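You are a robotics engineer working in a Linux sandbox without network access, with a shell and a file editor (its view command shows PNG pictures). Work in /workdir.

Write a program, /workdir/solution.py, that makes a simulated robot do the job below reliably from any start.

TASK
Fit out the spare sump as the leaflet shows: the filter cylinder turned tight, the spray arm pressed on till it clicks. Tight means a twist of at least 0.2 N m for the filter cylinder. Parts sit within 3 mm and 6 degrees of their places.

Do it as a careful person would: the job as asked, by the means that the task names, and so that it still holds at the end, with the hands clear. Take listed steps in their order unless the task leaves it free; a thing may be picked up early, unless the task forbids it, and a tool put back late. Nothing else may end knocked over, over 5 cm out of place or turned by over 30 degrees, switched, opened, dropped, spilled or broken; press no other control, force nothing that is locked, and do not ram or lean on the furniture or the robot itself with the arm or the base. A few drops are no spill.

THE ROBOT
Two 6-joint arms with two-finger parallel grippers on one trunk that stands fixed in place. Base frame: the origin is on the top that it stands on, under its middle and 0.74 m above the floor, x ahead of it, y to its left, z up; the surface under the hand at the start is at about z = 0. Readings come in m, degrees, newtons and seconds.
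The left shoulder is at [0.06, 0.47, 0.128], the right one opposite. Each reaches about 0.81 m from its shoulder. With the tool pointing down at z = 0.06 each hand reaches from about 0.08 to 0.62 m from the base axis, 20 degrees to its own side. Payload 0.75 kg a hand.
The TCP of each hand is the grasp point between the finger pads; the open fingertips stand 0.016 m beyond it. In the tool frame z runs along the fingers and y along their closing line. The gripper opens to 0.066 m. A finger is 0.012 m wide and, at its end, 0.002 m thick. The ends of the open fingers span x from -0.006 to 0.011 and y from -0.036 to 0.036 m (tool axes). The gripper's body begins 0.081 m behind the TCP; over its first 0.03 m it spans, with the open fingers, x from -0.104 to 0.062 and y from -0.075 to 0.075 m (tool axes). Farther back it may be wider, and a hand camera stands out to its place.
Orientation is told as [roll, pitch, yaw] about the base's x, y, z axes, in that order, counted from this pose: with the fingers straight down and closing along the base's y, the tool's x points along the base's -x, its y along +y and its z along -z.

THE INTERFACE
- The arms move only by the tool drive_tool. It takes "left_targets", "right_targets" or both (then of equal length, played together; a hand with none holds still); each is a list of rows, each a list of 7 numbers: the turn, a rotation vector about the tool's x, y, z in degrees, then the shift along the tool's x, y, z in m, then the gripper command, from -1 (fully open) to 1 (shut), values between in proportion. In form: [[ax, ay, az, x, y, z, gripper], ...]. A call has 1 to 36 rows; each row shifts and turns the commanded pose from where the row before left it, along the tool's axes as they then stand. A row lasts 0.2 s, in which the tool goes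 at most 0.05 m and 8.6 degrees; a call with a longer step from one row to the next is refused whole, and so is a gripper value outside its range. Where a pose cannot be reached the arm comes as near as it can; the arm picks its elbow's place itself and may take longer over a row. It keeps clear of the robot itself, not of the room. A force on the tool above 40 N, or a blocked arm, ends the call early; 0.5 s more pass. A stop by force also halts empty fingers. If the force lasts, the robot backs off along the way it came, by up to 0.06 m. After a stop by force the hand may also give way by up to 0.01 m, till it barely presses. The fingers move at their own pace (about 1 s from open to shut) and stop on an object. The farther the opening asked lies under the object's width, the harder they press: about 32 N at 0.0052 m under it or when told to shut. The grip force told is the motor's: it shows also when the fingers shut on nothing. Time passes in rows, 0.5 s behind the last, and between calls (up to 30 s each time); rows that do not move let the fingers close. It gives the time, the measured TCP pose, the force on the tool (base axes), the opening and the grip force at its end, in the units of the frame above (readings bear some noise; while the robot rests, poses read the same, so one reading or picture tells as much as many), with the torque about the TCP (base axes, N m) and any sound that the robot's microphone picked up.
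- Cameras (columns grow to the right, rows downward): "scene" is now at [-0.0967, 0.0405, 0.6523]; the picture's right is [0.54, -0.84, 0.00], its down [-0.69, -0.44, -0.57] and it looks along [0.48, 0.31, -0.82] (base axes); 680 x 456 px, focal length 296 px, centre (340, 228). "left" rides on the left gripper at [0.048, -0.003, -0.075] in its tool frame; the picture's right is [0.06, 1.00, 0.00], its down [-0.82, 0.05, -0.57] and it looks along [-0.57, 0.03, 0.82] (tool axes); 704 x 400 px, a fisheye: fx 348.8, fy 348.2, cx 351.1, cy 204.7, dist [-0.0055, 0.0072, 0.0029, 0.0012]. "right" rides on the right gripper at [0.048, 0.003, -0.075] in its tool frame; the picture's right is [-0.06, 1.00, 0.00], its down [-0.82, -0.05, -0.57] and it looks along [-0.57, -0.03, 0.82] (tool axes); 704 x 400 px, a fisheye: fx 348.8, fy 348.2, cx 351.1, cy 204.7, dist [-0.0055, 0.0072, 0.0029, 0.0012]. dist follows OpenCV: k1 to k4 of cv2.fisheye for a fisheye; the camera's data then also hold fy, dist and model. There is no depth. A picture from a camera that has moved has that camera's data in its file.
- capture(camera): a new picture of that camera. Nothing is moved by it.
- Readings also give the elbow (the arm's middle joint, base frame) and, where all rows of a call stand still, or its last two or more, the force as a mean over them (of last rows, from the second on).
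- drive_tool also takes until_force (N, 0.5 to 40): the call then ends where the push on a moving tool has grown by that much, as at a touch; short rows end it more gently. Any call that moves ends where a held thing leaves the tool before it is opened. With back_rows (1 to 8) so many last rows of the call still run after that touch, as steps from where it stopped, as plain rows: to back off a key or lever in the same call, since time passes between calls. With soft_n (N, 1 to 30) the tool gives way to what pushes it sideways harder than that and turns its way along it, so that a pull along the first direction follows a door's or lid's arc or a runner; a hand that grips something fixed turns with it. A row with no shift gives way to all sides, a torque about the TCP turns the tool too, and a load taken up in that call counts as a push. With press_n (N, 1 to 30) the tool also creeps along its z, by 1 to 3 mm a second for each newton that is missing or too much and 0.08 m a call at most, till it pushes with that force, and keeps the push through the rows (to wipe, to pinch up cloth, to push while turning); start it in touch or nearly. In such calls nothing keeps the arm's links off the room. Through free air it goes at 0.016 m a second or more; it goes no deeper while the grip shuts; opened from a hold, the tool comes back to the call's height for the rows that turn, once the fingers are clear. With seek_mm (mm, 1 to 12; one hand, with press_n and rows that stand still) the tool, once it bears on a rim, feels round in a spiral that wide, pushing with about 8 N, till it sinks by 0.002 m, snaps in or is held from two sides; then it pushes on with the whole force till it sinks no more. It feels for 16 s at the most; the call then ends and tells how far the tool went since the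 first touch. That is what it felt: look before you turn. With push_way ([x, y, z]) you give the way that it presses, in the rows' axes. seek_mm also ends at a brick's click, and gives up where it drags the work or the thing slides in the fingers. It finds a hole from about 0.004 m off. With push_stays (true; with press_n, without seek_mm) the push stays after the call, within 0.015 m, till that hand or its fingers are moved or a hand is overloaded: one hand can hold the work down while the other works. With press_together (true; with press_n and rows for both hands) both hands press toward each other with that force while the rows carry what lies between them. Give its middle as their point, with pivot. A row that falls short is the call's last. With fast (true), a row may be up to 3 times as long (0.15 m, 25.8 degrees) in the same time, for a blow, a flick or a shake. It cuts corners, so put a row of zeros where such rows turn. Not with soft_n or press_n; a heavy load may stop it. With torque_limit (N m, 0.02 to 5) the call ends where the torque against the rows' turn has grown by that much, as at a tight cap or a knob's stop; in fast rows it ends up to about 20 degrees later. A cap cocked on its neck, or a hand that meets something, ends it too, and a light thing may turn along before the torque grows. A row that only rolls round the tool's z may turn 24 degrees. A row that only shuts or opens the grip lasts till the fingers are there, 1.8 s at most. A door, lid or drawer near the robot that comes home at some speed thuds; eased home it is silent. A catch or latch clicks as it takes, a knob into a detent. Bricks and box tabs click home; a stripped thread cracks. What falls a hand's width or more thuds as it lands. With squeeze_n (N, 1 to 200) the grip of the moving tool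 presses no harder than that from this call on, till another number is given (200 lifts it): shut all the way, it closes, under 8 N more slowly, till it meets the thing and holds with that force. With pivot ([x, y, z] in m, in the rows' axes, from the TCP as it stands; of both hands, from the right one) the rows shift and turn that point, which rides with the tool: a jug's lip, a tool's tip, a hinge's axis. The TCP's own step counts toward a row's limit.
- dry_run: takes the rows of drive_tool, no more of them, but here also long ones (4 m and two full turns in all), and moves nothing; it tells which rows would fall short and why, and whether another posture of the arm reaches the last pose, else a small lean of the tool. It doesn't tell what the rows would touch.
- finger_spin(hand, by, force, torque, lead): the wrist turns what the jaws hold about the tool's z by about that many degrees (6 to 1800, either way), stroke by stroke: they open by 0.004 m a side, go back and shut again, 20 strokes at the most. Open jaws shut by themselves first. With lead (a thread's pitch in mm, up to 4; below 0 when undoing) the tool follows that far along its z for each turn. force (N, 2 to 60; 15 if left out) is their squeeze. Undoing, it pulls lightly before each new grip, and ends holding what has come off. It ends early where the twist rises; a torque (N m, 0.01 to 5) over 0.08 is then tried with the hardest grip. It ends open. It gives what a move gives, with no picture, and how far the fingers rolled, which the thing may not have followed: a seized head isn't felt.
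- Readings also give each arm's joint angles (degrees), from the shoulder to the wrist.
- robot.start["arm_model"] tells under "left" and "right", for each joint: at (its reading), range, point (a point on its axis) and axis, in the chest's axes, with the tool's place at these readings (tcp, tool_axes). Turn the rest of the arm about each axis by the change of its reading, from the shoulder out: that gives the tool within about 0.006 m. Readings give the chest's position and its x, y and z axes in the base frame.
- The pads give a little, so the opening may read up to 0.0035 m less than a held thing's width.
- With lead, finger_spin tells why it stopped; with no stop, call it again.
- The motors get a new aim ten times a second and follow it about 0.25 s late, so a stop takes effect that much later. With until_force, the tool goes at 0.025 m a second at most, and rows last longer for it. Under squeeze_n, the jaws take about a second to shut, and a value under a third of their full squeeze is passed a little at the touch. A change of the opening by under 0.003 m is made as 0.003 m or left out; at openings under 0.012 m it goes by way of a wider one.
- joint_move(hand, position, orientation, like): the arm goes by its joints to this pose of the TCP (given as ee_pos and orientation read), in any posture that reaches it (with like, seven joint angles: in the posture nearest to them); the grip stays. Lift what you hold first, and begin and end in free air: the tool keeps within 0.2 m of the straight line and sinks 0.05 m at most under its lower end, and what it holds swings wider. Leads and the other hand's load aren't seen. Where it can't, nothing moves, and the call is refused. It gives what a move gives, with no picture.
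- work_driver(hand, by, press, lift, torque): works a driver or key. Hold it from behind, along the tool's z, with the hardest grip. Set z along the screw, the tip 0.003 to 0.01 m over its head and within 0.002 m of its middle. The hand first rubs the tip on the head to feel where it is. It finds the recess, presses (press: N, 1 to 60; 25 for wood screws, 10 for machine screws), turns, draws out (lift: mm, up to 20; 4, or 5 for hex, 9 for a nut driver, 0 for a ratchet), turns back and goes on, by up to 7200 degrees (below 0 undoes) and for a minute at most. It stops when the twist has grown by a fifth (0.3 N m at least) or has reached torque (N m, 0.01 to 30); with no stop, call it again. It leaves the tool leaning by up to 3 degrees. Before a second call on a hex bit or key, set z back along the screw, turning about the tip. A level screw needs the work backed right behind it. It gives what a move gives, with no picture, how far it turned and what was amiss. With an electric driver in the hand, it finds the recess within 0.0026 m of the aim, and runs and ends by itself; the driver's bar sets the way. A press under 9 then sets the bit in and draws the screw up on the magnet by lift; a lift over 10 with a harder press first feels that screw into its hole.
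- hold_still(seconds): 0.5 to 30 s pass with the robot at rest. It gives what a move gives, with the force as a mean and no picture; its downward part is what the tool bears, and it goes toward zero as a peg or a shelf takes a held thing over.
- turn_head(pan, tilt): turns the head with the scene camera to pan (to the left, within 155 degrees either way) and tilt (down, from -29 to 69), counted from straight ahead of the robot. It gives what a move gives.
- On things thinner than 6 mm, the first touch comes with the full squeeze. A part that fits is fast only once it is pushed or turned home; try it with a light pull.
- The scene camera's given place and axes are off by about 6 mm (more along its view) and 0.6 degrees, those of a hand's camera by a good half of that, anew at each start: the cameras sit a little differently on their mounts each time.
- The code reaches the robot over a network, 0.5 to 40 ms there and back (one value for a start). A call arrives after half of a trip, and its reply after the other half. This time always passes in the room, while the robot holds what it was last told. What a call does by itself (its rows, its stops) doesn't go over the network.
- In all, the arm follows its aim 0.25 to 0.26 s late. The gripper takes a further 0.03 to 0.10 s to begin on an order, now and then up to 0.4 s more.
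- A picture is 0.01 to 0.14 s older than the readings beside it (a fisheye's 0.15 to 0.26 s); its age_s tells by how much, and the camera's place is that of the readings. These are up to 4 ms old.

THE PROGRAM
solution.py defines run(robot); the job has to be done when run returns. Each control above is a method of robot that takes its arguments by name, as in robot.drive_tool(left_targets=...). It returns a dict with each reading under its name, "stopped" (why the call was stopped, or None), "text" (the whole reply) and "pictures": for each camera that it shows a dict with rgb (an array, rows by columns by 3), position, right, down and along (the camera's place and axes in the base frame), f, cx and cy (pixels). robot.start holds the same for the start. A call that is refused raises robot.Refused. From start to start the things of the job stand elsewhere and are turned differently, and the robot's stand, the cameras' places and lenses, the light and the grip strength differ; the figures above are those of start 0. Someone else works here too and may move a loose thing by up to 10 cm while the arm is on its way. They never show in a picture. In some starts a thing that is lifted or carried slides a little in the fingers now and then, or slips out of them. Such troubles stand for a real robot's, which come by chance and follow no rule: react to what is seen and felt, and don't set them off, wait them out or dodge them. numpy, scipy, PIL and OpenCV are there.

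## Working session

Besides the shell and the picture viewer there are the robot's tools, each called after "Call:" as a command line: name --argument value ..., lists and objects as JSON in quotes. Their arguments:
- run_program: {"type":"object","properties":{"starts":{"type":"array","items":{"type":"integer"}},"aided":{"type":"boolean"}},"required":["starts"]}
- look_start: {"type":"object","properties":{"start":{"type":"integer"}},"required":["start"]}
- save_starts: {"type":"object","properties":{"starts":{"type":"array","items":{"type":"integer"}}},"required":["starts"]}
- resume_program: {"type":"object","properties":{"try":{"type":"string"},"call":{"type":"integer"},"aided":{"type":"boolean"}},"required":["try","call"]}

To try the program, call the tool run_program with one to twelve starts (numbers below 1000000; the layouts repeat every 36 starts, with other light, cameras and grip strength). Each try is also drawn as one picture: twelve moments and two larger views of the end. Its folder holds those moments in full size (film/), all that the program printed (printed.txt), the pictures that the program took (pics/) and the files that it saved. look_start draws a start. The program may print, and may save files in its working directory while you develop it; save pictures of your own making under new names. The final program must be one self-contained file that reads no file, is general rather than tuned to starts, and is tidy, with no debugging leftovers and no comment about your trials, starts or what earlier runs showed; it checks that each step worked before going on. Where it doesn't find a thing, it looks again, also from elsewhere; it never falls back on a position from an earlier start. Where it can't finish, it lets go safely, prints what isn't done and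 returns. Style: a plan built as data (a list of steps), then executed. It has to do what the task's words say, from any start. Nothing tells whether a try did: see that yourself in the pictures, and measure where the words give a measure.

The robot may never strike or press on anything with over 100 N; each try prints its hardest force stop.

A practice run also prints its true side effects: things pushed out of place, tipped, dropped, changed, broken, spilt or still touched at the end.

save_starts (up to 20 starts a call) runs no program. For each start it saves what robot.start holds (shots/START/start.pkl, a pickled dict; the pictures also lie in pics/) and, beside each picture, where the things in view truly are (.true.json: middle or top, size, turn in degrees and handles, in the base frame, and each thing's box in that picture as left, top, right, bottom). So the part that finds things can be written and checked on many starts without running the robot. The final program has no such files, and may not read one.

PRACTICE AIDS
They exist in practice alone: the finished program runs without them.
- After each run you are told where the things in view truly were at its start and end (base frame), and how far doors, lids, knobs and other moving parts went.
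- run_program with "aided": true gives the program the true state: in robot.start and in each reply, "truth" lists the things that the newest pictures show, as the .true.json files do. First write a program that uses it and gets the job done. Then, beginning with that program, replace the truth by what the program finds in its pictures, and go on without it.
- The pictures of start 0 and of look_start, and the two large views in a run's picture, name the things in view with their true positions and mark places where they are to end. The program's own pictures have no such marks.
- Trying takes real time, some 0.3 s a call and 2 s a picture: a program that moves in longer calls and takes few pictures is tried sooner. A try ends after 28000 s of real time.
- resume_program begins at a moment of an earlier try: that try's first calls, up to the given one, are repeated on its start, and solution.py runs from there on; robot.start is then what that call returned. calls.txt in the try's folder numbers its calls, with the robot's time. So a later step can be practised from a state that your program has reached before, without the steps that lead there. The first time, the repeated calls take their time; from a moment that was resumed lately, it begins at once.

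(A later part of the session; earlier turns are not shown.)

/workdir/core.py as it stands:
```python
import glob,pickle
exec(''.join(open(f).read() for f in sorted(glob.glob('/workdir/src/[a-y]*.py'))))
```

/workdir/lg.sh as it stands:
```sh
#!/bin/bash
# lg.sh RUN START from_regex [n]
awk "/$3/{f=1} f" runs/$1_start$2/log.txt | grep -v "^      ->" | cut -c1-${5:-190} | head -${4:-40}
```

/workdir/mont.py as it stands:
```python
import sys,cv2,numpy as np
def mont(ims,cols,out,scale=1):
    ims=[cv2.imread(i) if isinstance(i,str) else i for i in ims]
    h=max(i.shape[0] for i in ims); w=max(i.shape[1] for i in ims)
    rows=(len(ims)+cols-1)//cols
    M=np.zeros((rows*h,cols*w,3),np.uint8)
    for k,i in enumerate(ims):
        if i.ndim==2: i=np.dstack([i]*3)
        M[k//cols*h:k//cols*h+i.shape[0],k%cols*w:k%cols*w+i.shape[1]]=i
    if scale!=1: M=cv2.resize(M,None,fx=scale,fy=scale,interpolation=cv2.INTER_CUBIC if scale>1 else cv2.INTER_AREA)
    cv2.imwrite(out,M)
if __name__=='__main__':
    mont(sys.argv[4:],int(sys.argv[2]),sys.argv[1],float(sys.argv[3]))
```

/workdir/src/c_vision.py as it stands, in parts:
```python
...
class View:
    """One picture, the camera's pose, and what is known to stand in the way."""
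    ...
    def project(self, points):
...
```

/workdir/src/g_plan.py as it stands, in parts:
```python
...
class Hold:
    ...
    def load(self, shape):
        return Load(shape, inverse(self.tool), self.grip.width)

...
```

Call:
run_program --starts '[34,0,3,6,9,2]' --aided true

```text
start 34: the program ran to its end; ended at 180 s after 110 calls; force stops 0; side effects: none; picture: runs/028_start34/film.png
truly, at the start (base frame, m): flat filter screen middle [0.336, 0.431, 0.011], turned 34.0 degrees; bearing ring middle [0.153, 0.041, 0.006], turned 131.0 degrees; strainer basket middle [0.365, -0.069, 0.028], turned 16.0 degrees; short spray arm middle [0.351, 0.08, 0.013], turned 0.0 degrees; filter cylinder middle [0.506, -0.028, 0.034], turned -110.0 degrees; thumb nut middle [0.26, -0.359, 0.124], turned -90.0 degrees; pump housing middle [0.246, -0.305, 0.111], turned -90.0 degrees; new impeller middle [0.26, -0.305, 0.099], turned -90.0 degrees; thumb nut middle [0.26, -0.251, 0.124], turned -90.0 degrees; scaled impeller middle [0.245, -0.45, 0.012], turned -70.0 degrees; leaflet middle [0.616, 0.251, 0.133], turned -90.0 degrees; leaflet middle [0.514, -0.305, 0.133], turned -90.0 degrees; green handwheel middle [0.32, 0.622, 0.008], turned -56.0 degrees; blue handwheel middle [0.406, 0.622, 0.008], turned -90.0 degrees
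truly, at the end (base frame, m): 
Trouble as I try to lay the flat filter screen into the sump: the flat filter screen was let go.
Trouble as I try to set the filter cylinder into the bore: the filter cylinder was let go.
Trouble as I try to set the filter cylinder into the bore: neither hand can get at the filter cylinder.
Trouble as I try to set the filter cylinder into the bore: neither hand can get at the filter cylinder.
Trouble as I try to set the filter cylinder into the bore: neither hand can get at the filter cylinder.
Trouble as I try to set the filter cylinder into the bore: neither hand can get at the filter cylinder.
Trouble as I try to set the filter cylinder into the bore: neither hand can get at the filter cylinder.
Trouble as I try to set the filter cylinder into the bore: neither hand can get at the filter cylinder.
Not done: set the filter cylinder into the bore; turn the filter cylinder tight; set the strainer basket into the cylinder; put the bearing ring over the spindle; put the spray arm on the spindle; press the spray arm on till it clicks; take the hands clear.

start 0: the program ran to its end; ended at 875 s after 526 calls; force stops 0; side effects: none; picture: runs/028_start0/film.png
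truly, at the start (base frame, m): flat filter screen middle [0.365, 0.446, 0.011], turned -46.0 degrees; bearing ring middle [0.476, 0.161, 0.006], turned 89.0 degrees; strainer basket middle [0.378, -0.022, 0.028], turned -45.0 degrees; short spray arm middle [0.37, 0.082, 0.013], turned 2.0 degrees; filter cylinder middle [0.479, -0.026, 0.034], turned 172.0 degrees; thumb nut middle [0.26, -0.251, 0.124], turned -90.0 degrees; scrap tray middle [0.26, -0.137, 0.013], turned -92.0 degrees; pump housing middle [0.246, -0.305, 0.111], turned -90.0 degrees; leaflet middle [0.619, 0.235, 0.133], turned -90.0 degrees; thumb nut middle [0.26, -0.359, 0.124], turned -90.0 degrees; leaflet middle [0.514, -0.305, 0.133], turned -90.0 degrees; green handwheel middle [0.32, 0.622, 0.008], turned -56.0 degrees; blue handwheel middle [0.406, 0.622, 0.008], turned -90.0 degrees; red handwheel middle [0.492, 0.622, 0.008], turned -73.0 degrees
truly, at the end (base frame, m): flat filter screen middle [0.32, 0.235, 0.083], turned -90.0 degrees; bearing ring middle [0.32, 0.275, 0.122], turned 89.0 degrees; strainer basket middle [0.32, 0.194, 0.083], turned -90.0 degrees; short spray arm middle [0.369, 0.102, 0.025], turned -4.0 degrees; filter cylinder middle [0.32, 0.195, 0.058], turned 150.0 degrees; thumb nut middle [0.26, -0.359, 0.124], turned -90.0 degrees; scaled impeller middle [0.245, -0.45, 0.012], turned -70.0 degrees; pump housing middle [0.246, -0.305, 0.111], turned -90.0 degrees; blue handwheel middle [0.406, 0.622, 0.008], turned -90.0 degrees; thumb nut middle [0.26, -0.251, 0.124], turned -90.0 degrees; chrome cover middle [0.385, 0.71, 0.011], turned 90.0 degrees; red handwheel middle [0.492, 0.622, 0.008], turned -73.0 degrees; chrome cover middle [0.465, 0.707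, 0.011], turned 90.0 degrees; leaflet middle [0.514, -0.305, 0.133], turned -90.0 degrees
Trouble as I try to lay the flat filter screen into the sump: the flat filter screen was let go.
Trouble as I try to lay the flat filter screen into the sump: the flat filter screen isn't where it was.
Trouble as I try to set the filter cylinder into the bore: the filter cylinder was let go.
Trouble as I try to set the strainer basket into the cylinder: the strainer basket was let go.
Trouble as I try to put the spray arm on the spindle: the spray arm was let go.
Trouble as I try to put the spray arm on the spindle: the spray arm is nowhere to be seen.
Trouble as I try to put the spray arm on the spindle: the spray arm is nowhere to be seen.
Trouble as I try to put the spray arm on the spindle: the spray arm is nowhere to be seen.
Trouble as I try to put the spray arm on the spindle: the spray arm is nowhere to be seen.
Trouble as I try to put the spray arm on the spindle: the spray arm is nowhere to be seen.
Trouble as I try to put the spray arm on the spindle: the spray arm is nowhere to be seen.
Not done: put the spray arm on the spindle; press the spray arm on till it clicks; take the hands clear.

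start 3: the program ran to its end; ended at 599 s after 322 calls; force stops 0; side effects: none; picture: runs/028_start3/film.png
truly, at the start (base frame, m): flat filter screen middle [0.372, 0.447, 0.011], turned 175.0 degrees; bearing ring middle [0.355, -0.15, 0.006], turned -166.0 degrees; strainer basket middle [0.339, -0.016, 0.028], turned 159.0 degrees; short spray arm middle [0.322, 0.076, 0.013], turned 5.0 degrees; filter cylinder middle [0.428, -0.01, 0.034], turned -87.0 degrees; thumb nut middle [0.26, -0.251, 0.124], turned -90.0 degrees; scrap tray middle [0.26, -0.137, 0.013], turned -92.0 degrees; pump housing middle [0.246, -0.305, 0.111], turned -90.0 degrees; thumb nut middle [0.26, -0.359, 0.124], turned -90.0 degrees; leaflet middle [0.514, -0.305, 0.133], turned -90.0 degrees; leaflet middle [0.613, 0.209, 0.133], turned -90.0 degrees
truly, at the end (base frame, m): flat filter screen middle [0.32, 0.236, 0.083], turned -90.0 degrees; bearing ring middle [0.347, -0.156, 0.006], turned -163.0 degrees; strainer basket middle [0.456, -0.063, 0.025], turned 135.0 degrees; short spray arm middle [0.322, 0.076, 0.013], turned 5.0 degrees; filter cylinder middle [0.32, 0.195, 0.058], turned 0.0 degrees; thumb nut middle [0.26, -0.359, 0.124], turned -90.0 degrees; scaled impeller middle [0.245, -0.45, 0.012], turned -70.0 degrees; pump housing middle [0.246, -0.305, 0.111], turned -90.0 degrees; green handwheel middle [0.32, 0.622, 0.008], turned -56.0 degrees; chrome cover middle [0.305, 0.707, 0.011], turned 90.0 degrees; thumb nut middle [0.26, -0.251, 0.124], turned -90.0 degrees; blue handwheel middle [0.406, 0.622, 0.008], turned -90.0 degrees; chrome cover middle [0.385, 0.71, 0.011], turned 90.0 degrees; red handwheel middle [0.492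, 0.622, 0.008], turned -73.0 degrees; chrome cover middle [0.465, 0.707, 0.011], turned 90.0 degrees; leaflet middle [0.514, -0.305, 0.133], turned -90.0 degrees
Trouble as I try to lay the flat filter screen into the sump: the flat filter screen was let go.
Trouble as I try to set the filter cylinder into the bore: the filter cylinder was let go.
Trouble as I try to set the filter cylinder into the bore: the filter cylinder isn't where it was.
Trouble as I try to set the strainer basket into the cylinder: the strainer basket was let go.
Trouble as I try to set the strainer basket into the cylinder: the strainer basket isn't where it was.
Trouble as I try to set the strainer basket into the cylinder: neither hand can get at the strainer basket.
Trouble as I try to set the strainer basket into the cylinder: neither hand can get at the strainer basket.
Trouble as I try to set the strainer basket into the cylinder: neither hand can get at the strainer basket.
Trouble as I try to set the strainer basket into the cylinder: neither hand can get at the strainer basket.
Trouble as I try to set the strainer basket into the cylinder: neither hand can get at the strainer basket.
Not done: set the strainer basket into the cylinder; put the bearing ring over the spindle; put the spray arm on the spindle; press the spray arm on till it clicks; take the hands clear.

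start 6: the program ran to its end; ended at 847 s after 521 calls; force stops 0; side effects: none; picture: runs/028_start6/film.png
truly, at the start (base frame, m): flat filter screen middle [0.197, 0.176, 0.011], turned -86.0 degrees; bearing ring middle [0.519, -0.326, 0.006], turned 106.0 degrees; strainer basket middle [0.366, -0.386, 0.028], turned -108.0 degrees; short spray arm middle [0.29, -0.248, 0.013], turned 6.0 degrees; filter cylinder middle [0.449, -0.144, 0.034], turned 122.0 degrees; chrome cover middle [0.385, 0.41, 0.011], turned 90.0 degrees; thumb nut middle [0.26, -0.551, 0.124], turned -90.0 degrees; chrome cover middle [0.465, 0.407, 0.011], turned 90.0 degrees; chrome cover middle [0.305, 0.407, 0.011], turned 90.0 degrees; blue handwheel middle [0.406, 0.322, 0.008], turned -90.0 degrees; leaflet middle [0.514, -0.605, 0.133], turned -90.0 degrees; green handwheel middle [0.32, 0.322, 0.008], turned -56.0 degrees; scrap tray middle [0.26, -0.437, 0.013], turned -92.0 degrees; pump housing middle [0.246, -0.605, 0.111], turned -90.0 degrees; red handwheel middle [0.492, 0.322, 0.008], turned -73.0 degrees; stem cap middle [0.24, 0.565, 0.008], turned 90.0 degrees
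truly, at the end (base frame, m): flat filter screen middle [0.32, -0.065, 0.083], turned -91.0 degrees; strainer basket middle [0.319, -0.106, 0.083], turned -90.0 degrees; short spray arm middle [0.32, -0.025, 0.141], turned 90.0 degrees; filter cylinder middle [0.32, -0.105, 0.058], turned 11.0 degrees; thumb nut middle [0.26, -0.551, 0.124], turned -90.0 degrees; pump housing middle [0.246, -0.605, 0.111], turned -90.0 degrees; thumb nut middle [0.26, -0.659, 0.124], turned -90.0 degrees; new impeller middle [0.26, -0.605, 0.099], turned -90.0 degrees; stem cap middle [0.24, 0.565, 0.008], turned 90.0 degrees; scrap tray middle [0.26, -0.437, 0.013], turned -92.0 degrees; chrome cover middle [0.305, 0.407, 0.011], turned 90.0 degrees; chrome cover middle [0.385, 0.41, 0.011], turned 90.0 degrees; leaflet middle [0.514, -0.605, 0.133], turned -90.0 degrees; scaled impeller middle [0.245, -0.75, 0.012], turned -70.0 degrees; green handwheel middle [0.32, 0.322, 0.008], turned -56.0 degrees; chrome cover middle [0.465, 0.407, 0.011], turned 90.0 degrees
Trouble as I try to lay the flat filter screen into the sump: the flat filter screen was let go.
Trouble as I try to lay the flat filter screen into the sump: the flat filter screen isn't where it was.
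Trouble as I try to set the filter cylinder into the bore: the filter cylinder was let go.
Trouble as I try to set the strainer basket into the cylinder: the strainer basket was let go.
Trouble as I try to put the bearing ring over the spindle: the bearing ring was let go.
Trouble as I try to put the spray arm on the spindle: the spray arm was let go.
The sump is fitted out.

start 9: the program ran to its end; ended at 597 s after 318 calls; force stops 0; side effects: none; picture: runs/028_start9/film.png
truly, at the start (base frame, m): flat filter screen middle [0.343, 0.13, 0.011], turned -38.0 degrees; bearing ring middle [0.106, -0.219, 0.006], turned 105.0 degrees; strainer basket middle [0.448, -0.308, 0.028], turned 18.0 degrees; short spray arm middle [0.36, -0.223, 0.013], turned -1.0 degrees; filter cylinder middle [0.457, -0.138, 0.034], turned 61.0 degrees; thumb nut middle [0.26, -0.551, 0.124], turned -90.0 degrees; chrome cover middle [0.385, 0.41, 0.011], turned 90.0 degrees; chrome cover middle [0.465, 0.407, 0.011], turned 90.0 degrees; chrome cover middle [0.305, 0.407, 0.011], turned 90.0 degrees; scrap tray middle [0.26, -0.437, 0.013], turned -92.0 degrees; blue handwheel middle [0.406, 0.322, 0.008], turned -90.0 degrees; green handwheel middle [0.32, 0.322, 0.008], turned -56.0 degrees; red handwheel middle [0.492, 0.322, 0.008], turned -73.0 degrees; pump housing middle [0.246, -0.605, 0.111], turned -90.0 degrees; stem cap middle [0.24, 0.565, 0.008], turned 90.0 degrees; leaflet middle [0.618, 0.625, 0.133], turned -90.0 degrees
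truly, at the end (base frame, m): flat filter screen middle [0.32, -0.065, 0.083], turned -90.0 degrees; bearing ring middle [0.106, -0.219, 0.006], turned 105.0 degrees; strainer basket middle [0.495, -0.366, 0.025], turned 142.0 degrees; short spray arm middle [0.36, -0.223, 0.013], turned -2.0 degrees; filter cylinder middle [0.32, -0.105, 0.058], turned -162.0 degrees; thumb nut middle [0.26, -0.551, 0.124], turned -90.0 degrees; pump housing middle [0.246, -0.605, 0.111], turned -90.0 degrees; thumb nut middle [0.26, -0.659, 0.124], turned -90.0 degrees; new impeller middle [0.26, -0.605, 0.099], turned -90.0 degrees; stem cap middle [0.24, 0.565, 0.008], turned 90.0 degrees; scrap tray middle [0.26, -0.437, 0.013], turned -92.0 degrees; chrome cover middle [0.305, 0.407, 0.011], turned 90.0 degrees; chrome cover middle [0.385, 0.41, 0.011], turned 90.0 degrees; leaflet middle [0.514, -0.605, 0.133], turned -90.0 degrees; scaled impeller middle [0.245, -0.75, 0.012], turned -70.0 degrees; green handwheel middle [0.32, 0.322, 0.008], turned -56.0 degrees
Trouble as I try to lay the flat filter screen into the sump: the flat filter screen was let go.
Trouble as I try to set the filter cylinder into the bore: the filter cylinder was let go.
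Trouble as I try to set the filter cylinder into the bore: the filter cylinder isn't where it was.
Trouble as I try to set the strainer basket into the cylinder: the strainer basket was let go.
Trouble as I try to set the strainer basket into the cylinder: the strainer basket isn't where it was.
Trouble as I try to set the strainer basket into the cylinder: neither hand can get at the strainer basket.
Trouble as I try to set the strainer basket into the cylinder: neither hand can get at the strainer basket.
Trouble as I try to set the strainer basket into the cylinder: neither hand can get at the strainer basket.
Trouble as I try to set the strainer basket into the cylinder: neither hand can get at the strainer basket.
Trouble as I try to set the strainer basket into the cylinder: neither hand can get at the strainer basket.
Not done: set the strainer basket into the cylinder; put the bearing ring over the spindle; put the spray arm on the spindle; press the spray arm on till it clicks; take the hands clear.

start 2: the program ran to its end; ended at 585 s after 197 calls; force stops 0; side effects: none; picture: runs/028_start2/film.png
truly, at the start (base frame, m): flat filter screen middle [0.289, 0.066, 0.011], turned 171.0 degrees; bearing ring middle [0.275, -0.395, 0.006], turned -15.0 degrees; strainer basket middle [0.365, -0.492, 0.028], turned -73.0 degrees; short spray arm middle [0.36, -0.323, 0.013], turned -1.0 degrees; filter cylinder middle [0.45, -0.415, 0.034], turned -75.0 degrees; thumb nut middle [0.26, -0.651, 0.124], turned -90.0 degrees; leaflet middle [0.618, 0.525, 0.133], turned -90.0 degrees; scrap tray middle [0.26, -0.537, 0.013], turned -92.0 degrees; chrome cover middle [0.385, 0.31, 0.011], turned 90.0 degrees; stem cap middle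 [0.24, 0.465, 0.008], turned 90.0 degrees; chrome cover middle [0.465, 0.307, 0.011], turned 90.0 degrees; pump housing middle [0.247, -0.705, 0.111], turned -90.0 degrees; chrome cover middle [0.305, 0.307, 0.011], turned 90.0 degrees; thumb nut middle [0.26, -0.759, 0.124], turned -90.0 degrees; blue handwheel middle [0.406, 0.222, 0.008], turned -90.0 degrees; green handwheel middle [0.32, 0.222, 0.008], turned -56.0 degrees
truly, at the end (base frame, m): 
Trouble as I try to lay the flat filter screen into the sump: the flat filter screen isn't where it was.
Trouble as I try to lay the flat filter screen into the sump: the flat filter screen was let go.
Trouble as I try to set the filter cylinder into the bore: the filter cylinder was let go.
Trouble as I try to set the filter cylinder into the bore: the filter cylinder isn't where it was.
Trouble as I try to set the filter cylinder into the bore: the filter cylinder isn't where it was.
Trouble as I try to set the filter cylinder into the bore: the filter cylinder isn't where it was.
Trouble as I try to set the filter cylinder into the bore: the filter cylinder isn't where it was.
Trouble as I try to set the filter cylinder into the bore: the filter cylinder isn't where it was.
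Trouble as I try to set the filter cylinder into the bore: the filter cylinder isn't where it was.
Not done: set the filter cylinder into the bore; turn the filter cylinder tight; set the strainer basket into the cylinder; put the bearing ring over the spindle; put the spray arm on the spindle; press the spray arm on till it clicks; take the hands clear.
```

```bash
cd /workdir && for s in 34 0 3 6 9 2; do echo "--- $s"; grep -E "DROP|LANDED|HOLD|SPOT|Trouble" runs/028_start$s/log.txt | cut -c1-200 | uniq | head -34; done
```

```text
--- 34
 #14 HOLD flat filter screen left direct=True w0.0456 z0.013 yaw-120 tilt-0 cost0.0 at [341.9 428.7   0. ] z[0. 0.] yaw30.0
DROP flat filter screen from [313.4 406.9 206.6] z[-0.5  0.3] yaw64.4
!! Trouble as I try to lay the flat filter screen into the sump: the flat filter screen was let go.
LANDED flat filter screen (35, [0.345, 0.429, 0.011], 34.0, 0) now 35 found [352. 428.   0.] z[0. 0.] yaw30.0
 #35 HOLD flat filter screen left direct=True w0.0456 z0.013 yaw-120 tilt-0 cost0.0 at [352. 428.   0.] z[0. 0.] yaw30.0
 #87 HOLD filter cylinder left direct=False w0.056 z0.059 yaw120 tilt-30 cost2.6 at [510.3 -26.7   0. ] z[0. 0.] yaw0.0
 SPOT [140. 160.   0.] z[0. 0.] yaw-0.1
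DROP filter cylinder from [473.8 -30.3 129.1] z[ 15.  -24.3] yaw-95.2
!! Trouble as I try to set the filter cylinder into the bore: the filter cylinder was let go.
LANDED filter cylinder (103, [0.637, 0.003, 0.035], -34.0, 178) now 110 found [648.3   3.5  67. ] z[0. 0.] yaw90.0
!! Trouble as I try to set the filter cylinder into the bore: neither hand can get at the filter cylinder.
--- 0
 #14 HOLD flat filter screen left direct=True w0.0456 z0.013 yaw-3 tilt-0 cost0.0 at [364.5 444.    0. ] z[0. 0.] yaw-48.0
DROP flat filter screen from [338.4 454.6 191.5] z[-0.1 -0.1] yaw173.2
!! Trouble as I try to lay the flat filter screen into the sump: the flat filter screen was let go.
LANDED flat filter screen (37, [0.365, 0.445, 0.011], -46.0, 0) now 37 found [364. 444.   0.] z[0. 0.] yaw-42.0
 #37 HOLD flat filter screen left direct=True w0.0456 z0.013 yaw93 tilt-0 cost0.0 at [364. 444.   0.] z[0. 0.] yaw-42.0
!! Trouble as I try to lay the flat filter screen into the sump: the flat filter screen isn't where it was.
 #49 HOLD flat filter screen left direct=True w0.0456 z0.013 yaw27 tilt-0 cost0.0 at [344.  472.3   0. ] z[0. 0.] yaw-48.0
 #101 HOLD filter cylinder left direct=True w0.056 z0.059 yaw150 tilt-20 cost2.2 at [470.6 -26.1   0. ] z[0. 0.] yaw0.0
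DROP filter cylinder from [415.1  49.2 201.2] z[ 17.3 -10.2] yaw-29.6
!! Trouble as I try to set the filter cylinder into the bore: the filter cylinder was let go.
LANDED filter cylinder (128, [0.461, -0.03, 0.028], 174.0, 86) now 128 found [453.2   3.   25.5] z[  0.  -57.2] yaw-0.0
 #128 HOLD filter cylinder left direct=False w0.0505 z0.005 yaw90 tilt-20 cost14.0 at [453.2   3.   25.5] z[  0.  -57.2] yaw-0.0
 SPOT [156.7 111.1  25.5] z[-28.6  49.5] yaw-150.0
 #162 HOLD filter cylinder left direct=False w0.056 z0.059 yaw-60 tilt45 cost5.1 at [155.4 111.2  25.5] z[-28.9  49.3] yaw-149.7
 SPOT [120. 180.   0.] z[0. 0.] yaw-150.0
 #190 HOLD filter cylinder left direct=True w0.056 z0.059 yaw-45 tilt-0 cost0.0 at [120.2 179.9   0. ] z[0. 0.] yaw-150.0
 #276 HOLD strainer basket left direct=True w0.0106 z0.051 yaw72 tilt-12 cost0.4 at [318.3 -23.9   0. ] z[0. 0.] yaw-108.0
DROP strainer basket from [330.5  -4.  177.7] z[-3.8 -8.9] yaw-128.8
!! Trouble as I try to set the strainer basket into the cylinder: the strainer basket was let go.
LANDED strainer basket (304, [0.294, 0.028, 0.028], 172.0, 0) now 304 found [285.1  29.9   0. ] z[0. 0.] yaw-12.0
 #304 HOLD strainer basket left direct=True w0.0106 z0.051 yaw168 tilt-0 cost0.0 at [285.1  29.9   0. ] z[0. 0.] yaw-12.0
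 #350 HOLD bearing ring left direct=True w0.0365 z0.01 yaw165 tilt-0 cost0.0 at [467.1 160.1   0. ] z[0. 0.] yaw0.0
 #393 HOLD spray arm left direct=True w0.0483 z0.012 yaw161 tilt-0 cost0.2 at [364.1  80.9   0. ] z[0. 0.] yaw1.0
DROP spray arm from [362.6  84.4 192.2] z[-0.5  0.1] yaw-18.7
!! Trouble as I try to put the spray arm on the spindle: the spray arm was let go.
LANDED spray arm (417, [0.369, 0.102, 0.025], -4.0, 90) now 417 found None
!! Trouble as I try to put the spray arm on the spindle: the spray arm is nowhere to be seen.
--- 3
 #14 HOLD flat filter screen left direct=True w0.0456 z0.013 yaw159 tilt-0 cost0.0 at [385.  457.3   0. ] z[0. 0.] yaw174.0
DROP flat filter screen from [423.3 446.5 206.5] z[-0.3  0.1] yaw-19.5
!! Trouble as I try to lay the flat filter screen into the sump: the flat filter screen was let go.
LANDED flat filter screen (46, [0.381, 0.444, 0.011], 175.0, 0) now 46 found [392.2 452.    0. ] z[0. 0.] yaw174.0
 #46 HOLD flat filter screen left direct=True w0.0456 z0.013 yaw159 tilt-0 cost0.0 at [392.2 452.    0. ] z[0. 0.] yaw174.0
 #108 HOLD filter cylinder left direct=True w0.056 z0.059 yaw150 tilt-20 cost1.0 at [436.1 -10.3   0. ] z[0. 0.] yaw0.0
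DROP filter cylinder from [371.   75.4 216.3] z[ 17.3 -10.3] yaw-30.3
!! Trouble as I try to set the filter cylinder into the bore: the filter cylinder was let go.
LANDED filter cylinder (133, [0.385, -0.114, 0.034], 45.0, 180) now 133 found [262.7 124.   25.5] z[-13.8 -55.5] yaw-14.0
 #133 HOLD filter cylinder right direct=False w0.056 z0.059 yaw76 tilt38 cost6.6 at [262.7 124.   25.5] z[-13.8 -55.5] yaw-14.0
!! Trouble as I try to set the filter cylinder into the bore: the filter cylinder isn't where it was.
 #142 HOLD filter cylinder left direct=False w0.0505 z0.005 yaw-60 tilt52 cost17.5 at [ 396.  -115.3   67. ] z[0. 0.] yaw90.0
 SPOT [136.7 151.1  25.5] z[-28.6  49.5] yaw23.1
 #173 HOLD filter cylinder left direct=False w0.056 z0.059 yaw-60 tilt45 cost5.7 at [137.1 149.6  25.5] z[-28.7  49.4] yaw23.2
 SPOT [100. 200.   0.] z[0. 0.] yaw-30.2
 #203 HOLD filter cylinder left direct=True w0.056 z0.059 yaw135 tilt-0 cost0.0 at [100.5 200.    0. ] z[0. 0.] yaw-30.2
 #285 HOLD strainer basket left direct=True w0.0106 z0.051 yaw104 tilt-20 cost1.1 at [346.4 -80.7   0. ] z[0. 0.] yaw-76.0
DROP strainer basket from [353.9 -32.8 115.3] z[  6.9 -12.6] yaw-101.1
!! Trouble as I try to set the strainer basket into the cylinder: the strainer basket was let go.
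LANDED strainer basket (313, [0.456, -0.063, 0.025], 135.0, 81) now 313 found [455.  -51.3  47.9] z[ 24.8 -24. ] yaw46.0
 #313 HOLD strainer basket left direct=False w0.051 z0.0395 yaw-44 tilt52 cost28.3 at [455.  -51.3  47.9] z[ 24.8 -24. ] yaw46.0
!! Trouble as I try to set the strainer basket into the cylinder: the strainer basket isn't where it was.
!! Trouble as I try to set the strainer basket into the cylinder: neither hand can get at the strainer basket.
--- 6
 #14 HOLD flat filter screen left direct=False w0.0456 z0.013 yaw75 tilt-0 cost0.0 at [210.3 167.4   0. ] z[0. 0.] yaw-90.0
 SPOT [140. 100.   0.] z[0. 0.] yaw74.5
DROP flat filter screen from [190.5 193.1  71.5] z[-0.1  0.2] yaw-136.1
!! Trouble as I try to lay the flat filter screen into the sump: the flat filter screen was let go.
LANDED flat filter screen (46, [0.178, 0.163, 0.011], -107.0, 0) now 46 found [176.  164.6   0. ] z[0. 0.] yaw-108.0
 #46 HOLD flat filter screen left direct=False w0.0456 z0.013 yaw-63 tilt-0 cost0.0 at [176.  164.6   0. ] z[0. 0.] yaw-108.0
 SPOT [140. 120.   0.] z[0. 0.] yaw74.9
 #75 HOLD flat filter screen right direct=True w0.0456 z0.013 yaw-45 tilt-6 cost0.1 at [140.2 119.1   0. ] z[0. 0.] yaw74.7
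!! Trouble as I try to lay the flat filter screen into the sump: the flat filter screen isn't where it was.
 #89 HOLD flat filter screen right direct=True w0.0456 z0.013 yaw3 tilt-0 cost0.0 at [124.  88.   0.] z[0. 0.] yaw78.0
 #147 HOLD filter cylinder right direct=True w0.056 z0.059 yaw165 tilt-0 cost0.0 at [ 466.3 -155.     0. ] z[0. 0.] yaw0.0
DROP filter cylinder from [ 456.1 -149.4  209.2] z[-0.9 -0.3] yaw-25.0
!! Trouble as I try to set the filter cylinder into the bore: the filter cylinder was let go.
LANDED filter cylinder (168, [0.406, -0.377, 0.028], 144.0, 86) now 168 found [ 399.3 -417.5   25.5] z[36.7 43.8] yaw140.0
 #168 HOLD filter cylinder right direct=False w0.056 z0.059 yaw-130 tilt30 cost8.6 at [ 399.3 -417.5   25.5] z[36.7 43.8] yaw140.0
 SPOT [ 380. -340.    0.] z[0. 0.] yaw-179.9
 #198 HOLD filter cylinder right direct=True w0.056 z0.059 yaw-105 tilt-0 cost0.0 at [ 382.1 -339.7    0. ] z[0. 0.] yaw-180.0
 #289 HOLD strainer basket right direct=True w0.0106 z0.051 yaw-126 tilt-0 cost0.0 at [ 355.5 -435.8    0. ] z[0. 0.] yaw54.0
 #293 HOLD strainer basket right direct=True w0.0106 z0.051 yaw-113 tilt-0 cost0.0 at [ 357.7 -436.9    0. ] z[0. 0.] yaw66.6
DROP strainer basket from [ 394.1 -318.8  141.8] z[ 0.1 -0.5] yaw75.9
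!! Trouble as I try to set the strainer basket into the cylinder: the strainer basket was let go.
LANDED strainer basket (316, [0.373, -0.352, 0.028], -108.0, 0) now 316 found [ 384.1 -363.3    0. ] z[0. 0.] yaw58.0
 #316 HOLD strainer basket right direct=True w0.0106 z0.051 yaw58 tilt-0 cost0.0 at [ 384.1 -363.3    0. ] z[0. 0.] yaw58.0
 #319 HOLD strainer basket right direct=True w0.0106 z0.051 yaw-105 tilt-0 cost0.0 at [ 387.2 -361.2    0. ] z[0. 0.] yaw75.3
 #362 HOLD bearing ring right direct=True w0.0365 z0.01 yaw90 tilt-6 cost0.2 at [ 535.4 -333.1    0. ] z[0. 0.] yaw0.0
DROP bearing ring from [ 530.3 -334.6  189.6] z[-0.2 -6.2] yaw-90.2
!! Trouble as I try to put the bearing ring over the spindle: the bearing ring was let go.
LANDED bearing ring (387, [0.531, -0.299, 0.006], -51.0, 0) now 387 found [ 544.5 -306.6    0. ] z[0. 0.] yaw0.0
 #387 HOLD bearing ring right direct=True w0.0365 z0.01 yaw75 tilt12 cost0.5 at [ 544.5 -306.6    0. ] z[0. 0.] yaw0.0
 #434 HOLD spray arm right direct=True w0.0483 z0.012 yaw-4 tilt6 cost0.1 at [ 304.  -256.3    0. ] z[0. 0.] yaw6.0
DROP spray arm from [ 311.6 -239.5  194. ] z[ 5.1 -0.2] yaw-178.3
!! Trouble as I try to put the spray arm on the spindle: the spray arm was let go.
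LANDED spray arm (459, [0.292, -0.262, 0.013], 9.0, 0) now 459 found [ 303.7 -272.     0. ] z[0. 0.] yaw9.0
 #459 HOLD spray arm right direct=True w0.0483 z0.012 yaw-161 tilt-6 cost0.1 at [ 303.7 -272.     0. ] z[0. 0.] yaw9.0
--- 9
 #14 HOLD flat filter screen left direct=False w0.0456 z0.013 yaw114 tilt-0 cost0.0 at [339.9 129.2   0. ] z[0. 0.] yaw-36.0
 SPOT [140. 120.   0.] z[0. 0.] yaw90.9
DROP flat filter screen from [299.3 157.7 151.7] z[0.4 0.4] yaw-80.5
!! Trouble as I try to lay the flat filter screen into the sump: the flat filter screen was let go.
LANDED flat filter screen (40, [0.342, 0.134, 0.011], -38.0, 0) now 40 found [336.8 136.8   0. ] z[0. 0.] yaw-42.0
 #40 HOLD flat filter screen left direct=False w0.0456 z0.013 yaw108 tilt-0 cost0.0 at [336.8 136.8   0. ] z[0. 0.] yaw-42.0
 SPOT [140. 100.   0.] z[0. 0.] yaw90.4
 #69 HOLD flat filter screen right direct=True w0.0456 z0.013 yaw-15 tilt-0 cost0.1 at [141.4 100.8   0. ] z[0. 0.] yaw90.2
 #128 HOLD filter cylinder right direct=True w0.056 z0.059 yaw-165 tilt-0 cost0.0 at [ 457.  -139.5    0. ] z[0. 0.] yaw0.0
DROP filter cylinder from [ 447.1 -137.5  209.7] z[-0.2 -0. ] yaw4.6
!! Trouble as I try to set the filter cylinder into the bore: the filter cylinder was let go.
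LANDED filter cylinder (156, [0.443, -0.035, 0.027], 133.0, 86) now 156 found [420.1 -54.3  25.5] z[45.  35.2] yaw128.0
 #156 HOLD filter cylinder right direct=False w0.056 z0.059 yaw38 tilt12 cost13.2 at [420.1 -54.3  25.5] z[45.  35.2] yaw128.0
 SPOT [103.3 -71.1  25.5] z[ 28.6 -49.5] yaw30.0
 #185 HOLD filter cylinder right direct=False w0.056 z0.059 yaw120 tilt45 cost5.4 at [101.9 -62.7  25.5] z[ 28.6 -49.5] yaw30.0
!! Trouble as I try to set the filter cylinder into the bore: the filter cylinder isn't where it was.
 #195 HOLD filter cylinder right direct=True w0.056 z0.059 yaw0 tilt-0 cost0.0 at [107.4 -90.9   0. ] z[0. 0.] yaw0.0
 #282 HOLD strainer basket right direct=True w0.0106 z0.051 yaw-144 tilt-0 cost0.0 at [ 447.3 -309.3    0. ] z[0. 0.] yaw36.0
 #286 HOLD strainer basket right direct=True w0.0106 z0.051 yaw17 tilt-0 cost0.0 at [ 446.6 -308.3    0. ] z[0. 0.] yaw16.7
DROP strainer basket from [ 444.2 -300.4  218.6] z[-0.1 -0.2] yaw-165.8
!! Trouble as I try to set the strainer basket into the cylinder: the strainer basket was let go.
LANDED strainer basket (309, [0.495, -0.366, 0.025], 142.0, 81) now 309 found [ 674.5 -281.4    0. ] z[0. 0.] yaw-90.0
 #309 HOLD strainer basket right direct=False w0.051 z0.0395 yaw45 tilt30 cost27.2 at [ 674.5 -281.4    0. ] z[0. 0.] yaw-90.0
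!! Trouble as I try to set the strainer basket into the cylinder: the strainer basket isn't where it was.
!! Trouble as I try to set the strainer basket into the cylinder: neither hand can get at the strainer basket.
--- 2
 #14 HOLD flat filter screen right direct=True w0.0456 z0.013 yaw-138 tilt-12 cost0.4 at [279.7  78.3   0. ] z[0. 0.] yaw162.0
!! Trouble as I try to lay the flat filter screen into the sump: the flat filter screen isn't where it was.
 #28 HOLD flat filter screen right direct=True w0.0456 z0.013 yaw-132 tilt-12 cost0.4 at [224.  92.  -0.] z[0. 0.] yaw168.0
DROP flat filter screen from [233.9  10.6 200.3] z[6.9 9.3] yaw50.9
!! Trouble as I try to lay the flat filter screen into the sump: the flat filter screen was let go.
LANDED flat filter screen (61, [0.226, 0.045, 0.011], 169.0, 0) now 61 found [218.7  56.   -0. ] z[0. 0.] yaw168.0
 #61 HOLD flat filter screen right direct=True w0.0456 z0.013 yaw-162 tilt-6 cost0.1 at [218.7  56.   -0. ] z[0. 0.] yaw168.0
 #121 HOLD filter cylinder right direct=True w0.056 z0.059 yaw90 tilt-0 cost0.0 at [ 428.4 -403.7    0. ] z[0. 0.] yaw0.0
DROP filter cylinder from [ 434.3 -388.7  209.4] z[-0.1  0.2] yaw-98.8
!! Trouble as I try to set the filter cylinder into the bore: the filter cylinder was let go.
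LANDED filter cylinder (138, [0.62, -0.413, 0.037], -100.0, 175) now 143 found [437.6 252.6  25.5] z[-50.5 -26.8] yaw-62.0
 #143 HOLD filter cylinder left direct=False w0.056 z0.059 yaw-152 tilt-45 cost6.1 at [437.6 252.6  25.5] z[-50.5 -26.8] yaw-62.0
!! Trouble as I try to set the filter cylinder into the bore: the filter cylinder isn't where it was.
 #152 HOLD filter cylinder left direct=False w0.056 z0.059 yaw88 tilt-45 cost5.2 at [ 296.4 -130.7   99.5] z[ 2.  57.1] yaw178.0
!! Trouble as I try to set the filter cylinder into the bore: the filter cylinder isn't where it was.
 #161 HOLD filter cylinder right direct=False w0.056 z0.059 yaw92 tilt-20 cost12.2 at [ 238.7 -359.2   25.5] z[-2.  57.1] yaw-178.0
!! Trouble as I try to set the filter cylinder into the bore: the filter cylinder isn't where it was.
 #170 HOLD filter cylinder right direct=False w0.056 z0.059 yaw94 tilt45 cost5.5 at [ 229.  -237.7   25.5] z[  4. -57.] yaw4.0
!! Trouble as I try to set the filter cylinder into the bore: the filter cylinder isn't where it was.
 #182 HOLD filter cylinder left direct=False w0.056 z0.059 yaw150 tilt-45 cost6.0 at [424.1 192.   25.5] z[-49.5  28.6] yaw-120.0
!! Trouble as I try to set the filter cylinder into the bore: the filter cylinder isn't where it was.
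 #193 HOLD filter cylinder right direct=False w0.056 z0.059 yaw74 tilt45 cost5.6 at [ 276.6 -243.4   25.5] z[-15.8 -54.9] yaw-16.0
!! Trouble as I try to set the filter cylinder into the bore: the filter cylinder isn't where it was.
```

```bash
cd /workdir && cat sd.py; for s in 3 9; do ./lg.sh 028 $s "LANDED strainer" 14 200; ls runs/028_start$s | tr '\n' ' ' | cut -c1-100; ls runs/028_start$s/scene*; ls runs/028_start$s/pics | tail -32 | tr '\n' ' '; done
```

```text
import sys,glob
from mont import mont
d=sorted(glob.glob(f'runs/{sys.argv[1]}*'))[0]
import os
fs=[f'{d}/d{i:03d}.jpg' for i in eval(sys.argv[2])]
mont([f for f in fs if os.path.exists(f)],int(sys.argv[3]),'v/a.png',float(sys.argv[4]))
LANDED strainer basket (313, [0.456, -0.063, 0.025], 135.0, 81) now 313 found [455.  -51.3  47.9] z[ 24.8 -24. ] yaw46.0
 #313 HOLD strainer basket left direct=False w0.051 z0.0395 yaw-44 tilt52 cost28.3 at [455.  -51.3  47.9] z[ 24.8 -24. ] yaw46.0
  #313 route left n31 to [412. -10.  85.] worst 0.0
     arrived [ -2.4   2.2 -10.    1.2   0.1  -0.2] F [-2.2  3.4  2.6]
    d51 #316 r basket 0.23 n22 [ 1.6 -1.1 -1.1  0.1  0.1  0.4]  T([0.456, -0.063, 0.025], 135.0, 81)
!! Trouble as I try to set the strainer basket into the cylinder: the strainer basket isn't where it was.
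== #316 167s recover
   #317 open 0.066 0.0658 F [-1.7  2.3  2.8] [0.03 0.02 0.06] [410.   -8.9  75. ] z[ 32.4 -30.8] yaw134.7
== #318 167s fit strainer basket
  #318 route left n29 to [260. 540. 300.] worst 0.0
     arrived [ 0.5  2.7 -2.9 -1.4 -0.4 -0.2] F [2.5 0.3 2.3]
 #322 SURVEY [('leaf', 426, -307, -1), ('leaf', 530, 209, 0), ('sump', 330, 238, -89), ('scre', 330, 238, -88), ('cyli', 330, 198, 135), ('arm', 329, 76, 3), ('bask', 450, -77, 132), ('ring', 353, -15
!! Trouble as I try to set the strainer basket into the cylinder: neither hand can get at the strainer basket.
== #322 207s recover
calls.txt d000.jpg d001.jpg d002.jpg d003.jpg d004.jpg d005.jpg d006.jpg d007.jpg d008.jpg d009.jpg 
runs/028_start3/scene1.pkl
runs/028_start3/scene2.pkl
runs/028_start3/scene3.pkl
runs/028_start3/scene4.pkl
runs/028_start3/scene5.pkl
runs/028_start3/scene6.pkl
235_left.json 235_left.png 238_left.json 238_left.png 241_left.json 241_left.png 247_left.json 247_left.png 253_left.json 253_left.png 256_left.json 256_left.png 283_left.json 283_left.png 286_left.json 286_left.png 319_left.json 319_left.png 322_left.json 322_left.png 325_left.json 325_left.png 328_left.json 328_left.png 338_left.json 338_left.png 348_scene.json 348_scene.png 352_left.json 352_left.png 358_scene.json 358_scene.png LANDED strainer basket (309, [0.495, -0.366, 0.025], 142.0, 81) now 309 found [ 674.5 -281.4    0. ] z[0. 0.] yaw-90.0
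 #309 HOLD strainer basket right direct=False w0.051 z0.0395 yaw45 tilt30 cost27.2 at [ 674.5 -281.4    0. ] z[0. 0.] yaw-90.0
  #309 route right n25 to [ 592. -307.  178.] worst 0.3
     arrived [  2.2   0.7 -10.5  -0.5   1.4   0.1] F [7.  2.  0.9]
    d52 #312 r basket 0.25 n33 [ 3.7  2.1 -0.7  0.   0.1 -1. ]  T([0.495, -0.366, 0.025], 142.0, 81)
!! Trouble as I try to set the strainer basket into the cylinder: the strainer basket isn't where it was.
== #312 141s recover
   #313 open 0.066 0.066 F [ 6.2  1.3 -0.6] [-0.05  0.04  0.  ] [ 593.4 -306.6  167.3] z[19.1 19.8] yaw-135.3
== #314 141s fit strainer basket
  #314 route right n24 to [ 260. -540.  300.] worst 0.1
     arrived [-4.7 -1.5 -0.6  1.  -1.5  0.2] F [ 1.9 -0.7  2.3]
 #318 SURVEY [('leaf', 520, -53, 0), ('leaf', 515, 627, 1), ('leaf', 424, -608, 0), ('sump', 317, -66, -90), ('scre', 317, -66, -90), ('cyli', 317, -106, -89), ('arm', 360, -224, -1), ('bask', 523, -3
!! Trouble as I try to set the strainer basket into the cylinder: neither hand can get at the strainer basket.
== #318 181s recover
calls.txt d000.jpg d001.jpg d002.jpg d003.jpg d004.jpg d005.jpg d006.jpg d007.jpg d008.jpg d009.jpg 
runs/028_start9/scene1.pkl
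runs/028_start9/scene2.pkl
runs/028_start9/scene3.pkl
runs/028_start9/scene4.pkl
runs/028_start9/scene5.pkl
runs/028_start9/scene6.pkl
232_right.json 232_right.png 235_right.json 235_right.png 243_right.json 243_right.png 247_right.json 247_right.png 251_right.json 251_right.png 275_right.json 275_right.png 279_right.json 279_right.png 317_right.json 317_right.png 322_right.json 322_right.png 325_right.json 325_right.png 328_right.json 328_right.png 331_right.json 331_right.png 338_right.json 338_right.png 346_scene.json 346_scene.png 349_right.json 349_right.png 355_scene.json 355_scene.png 
```

```bash
cd /workdir && cat > t37.py <<'E'
from core import *
ims=[]
for s,k,p in ((3,5,(.456,-.063,.025)),(9,5,(.495,-.366,.025)),(0,6,(.369,.102,.025))):
    import re
    fs=sorted(glob.glob(f'runs/028_start{s}/scene*.pkl'),key=lambda f:int(re.findall(r'\d+',f)[-1]))
    v=View(pickle.load(open(fs[-3] if s==0 else fs[-1],'rb'))); u,w=v.project(np.array(p)).astype(int)
    r=35 if s else 70
    ims.append(cv2.resize(v.rgb[w-r:w+r,u-r:u+r,::-1].astype(np.uint8),(400,400),interpolation=cv2.INTER_CUBIC))
a=cv2.imread('runs/028_start3/d051.jpg'); b=cv2.imread('runs/028_start9/d052.jpg')
cv2.imwrite('v/a.png',np.vstack([np.hstack(ims),cv2.resize(np.hstack([a,b]),(1200,341))]))
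E
python3 t37.py
```

```text
(no output)
```

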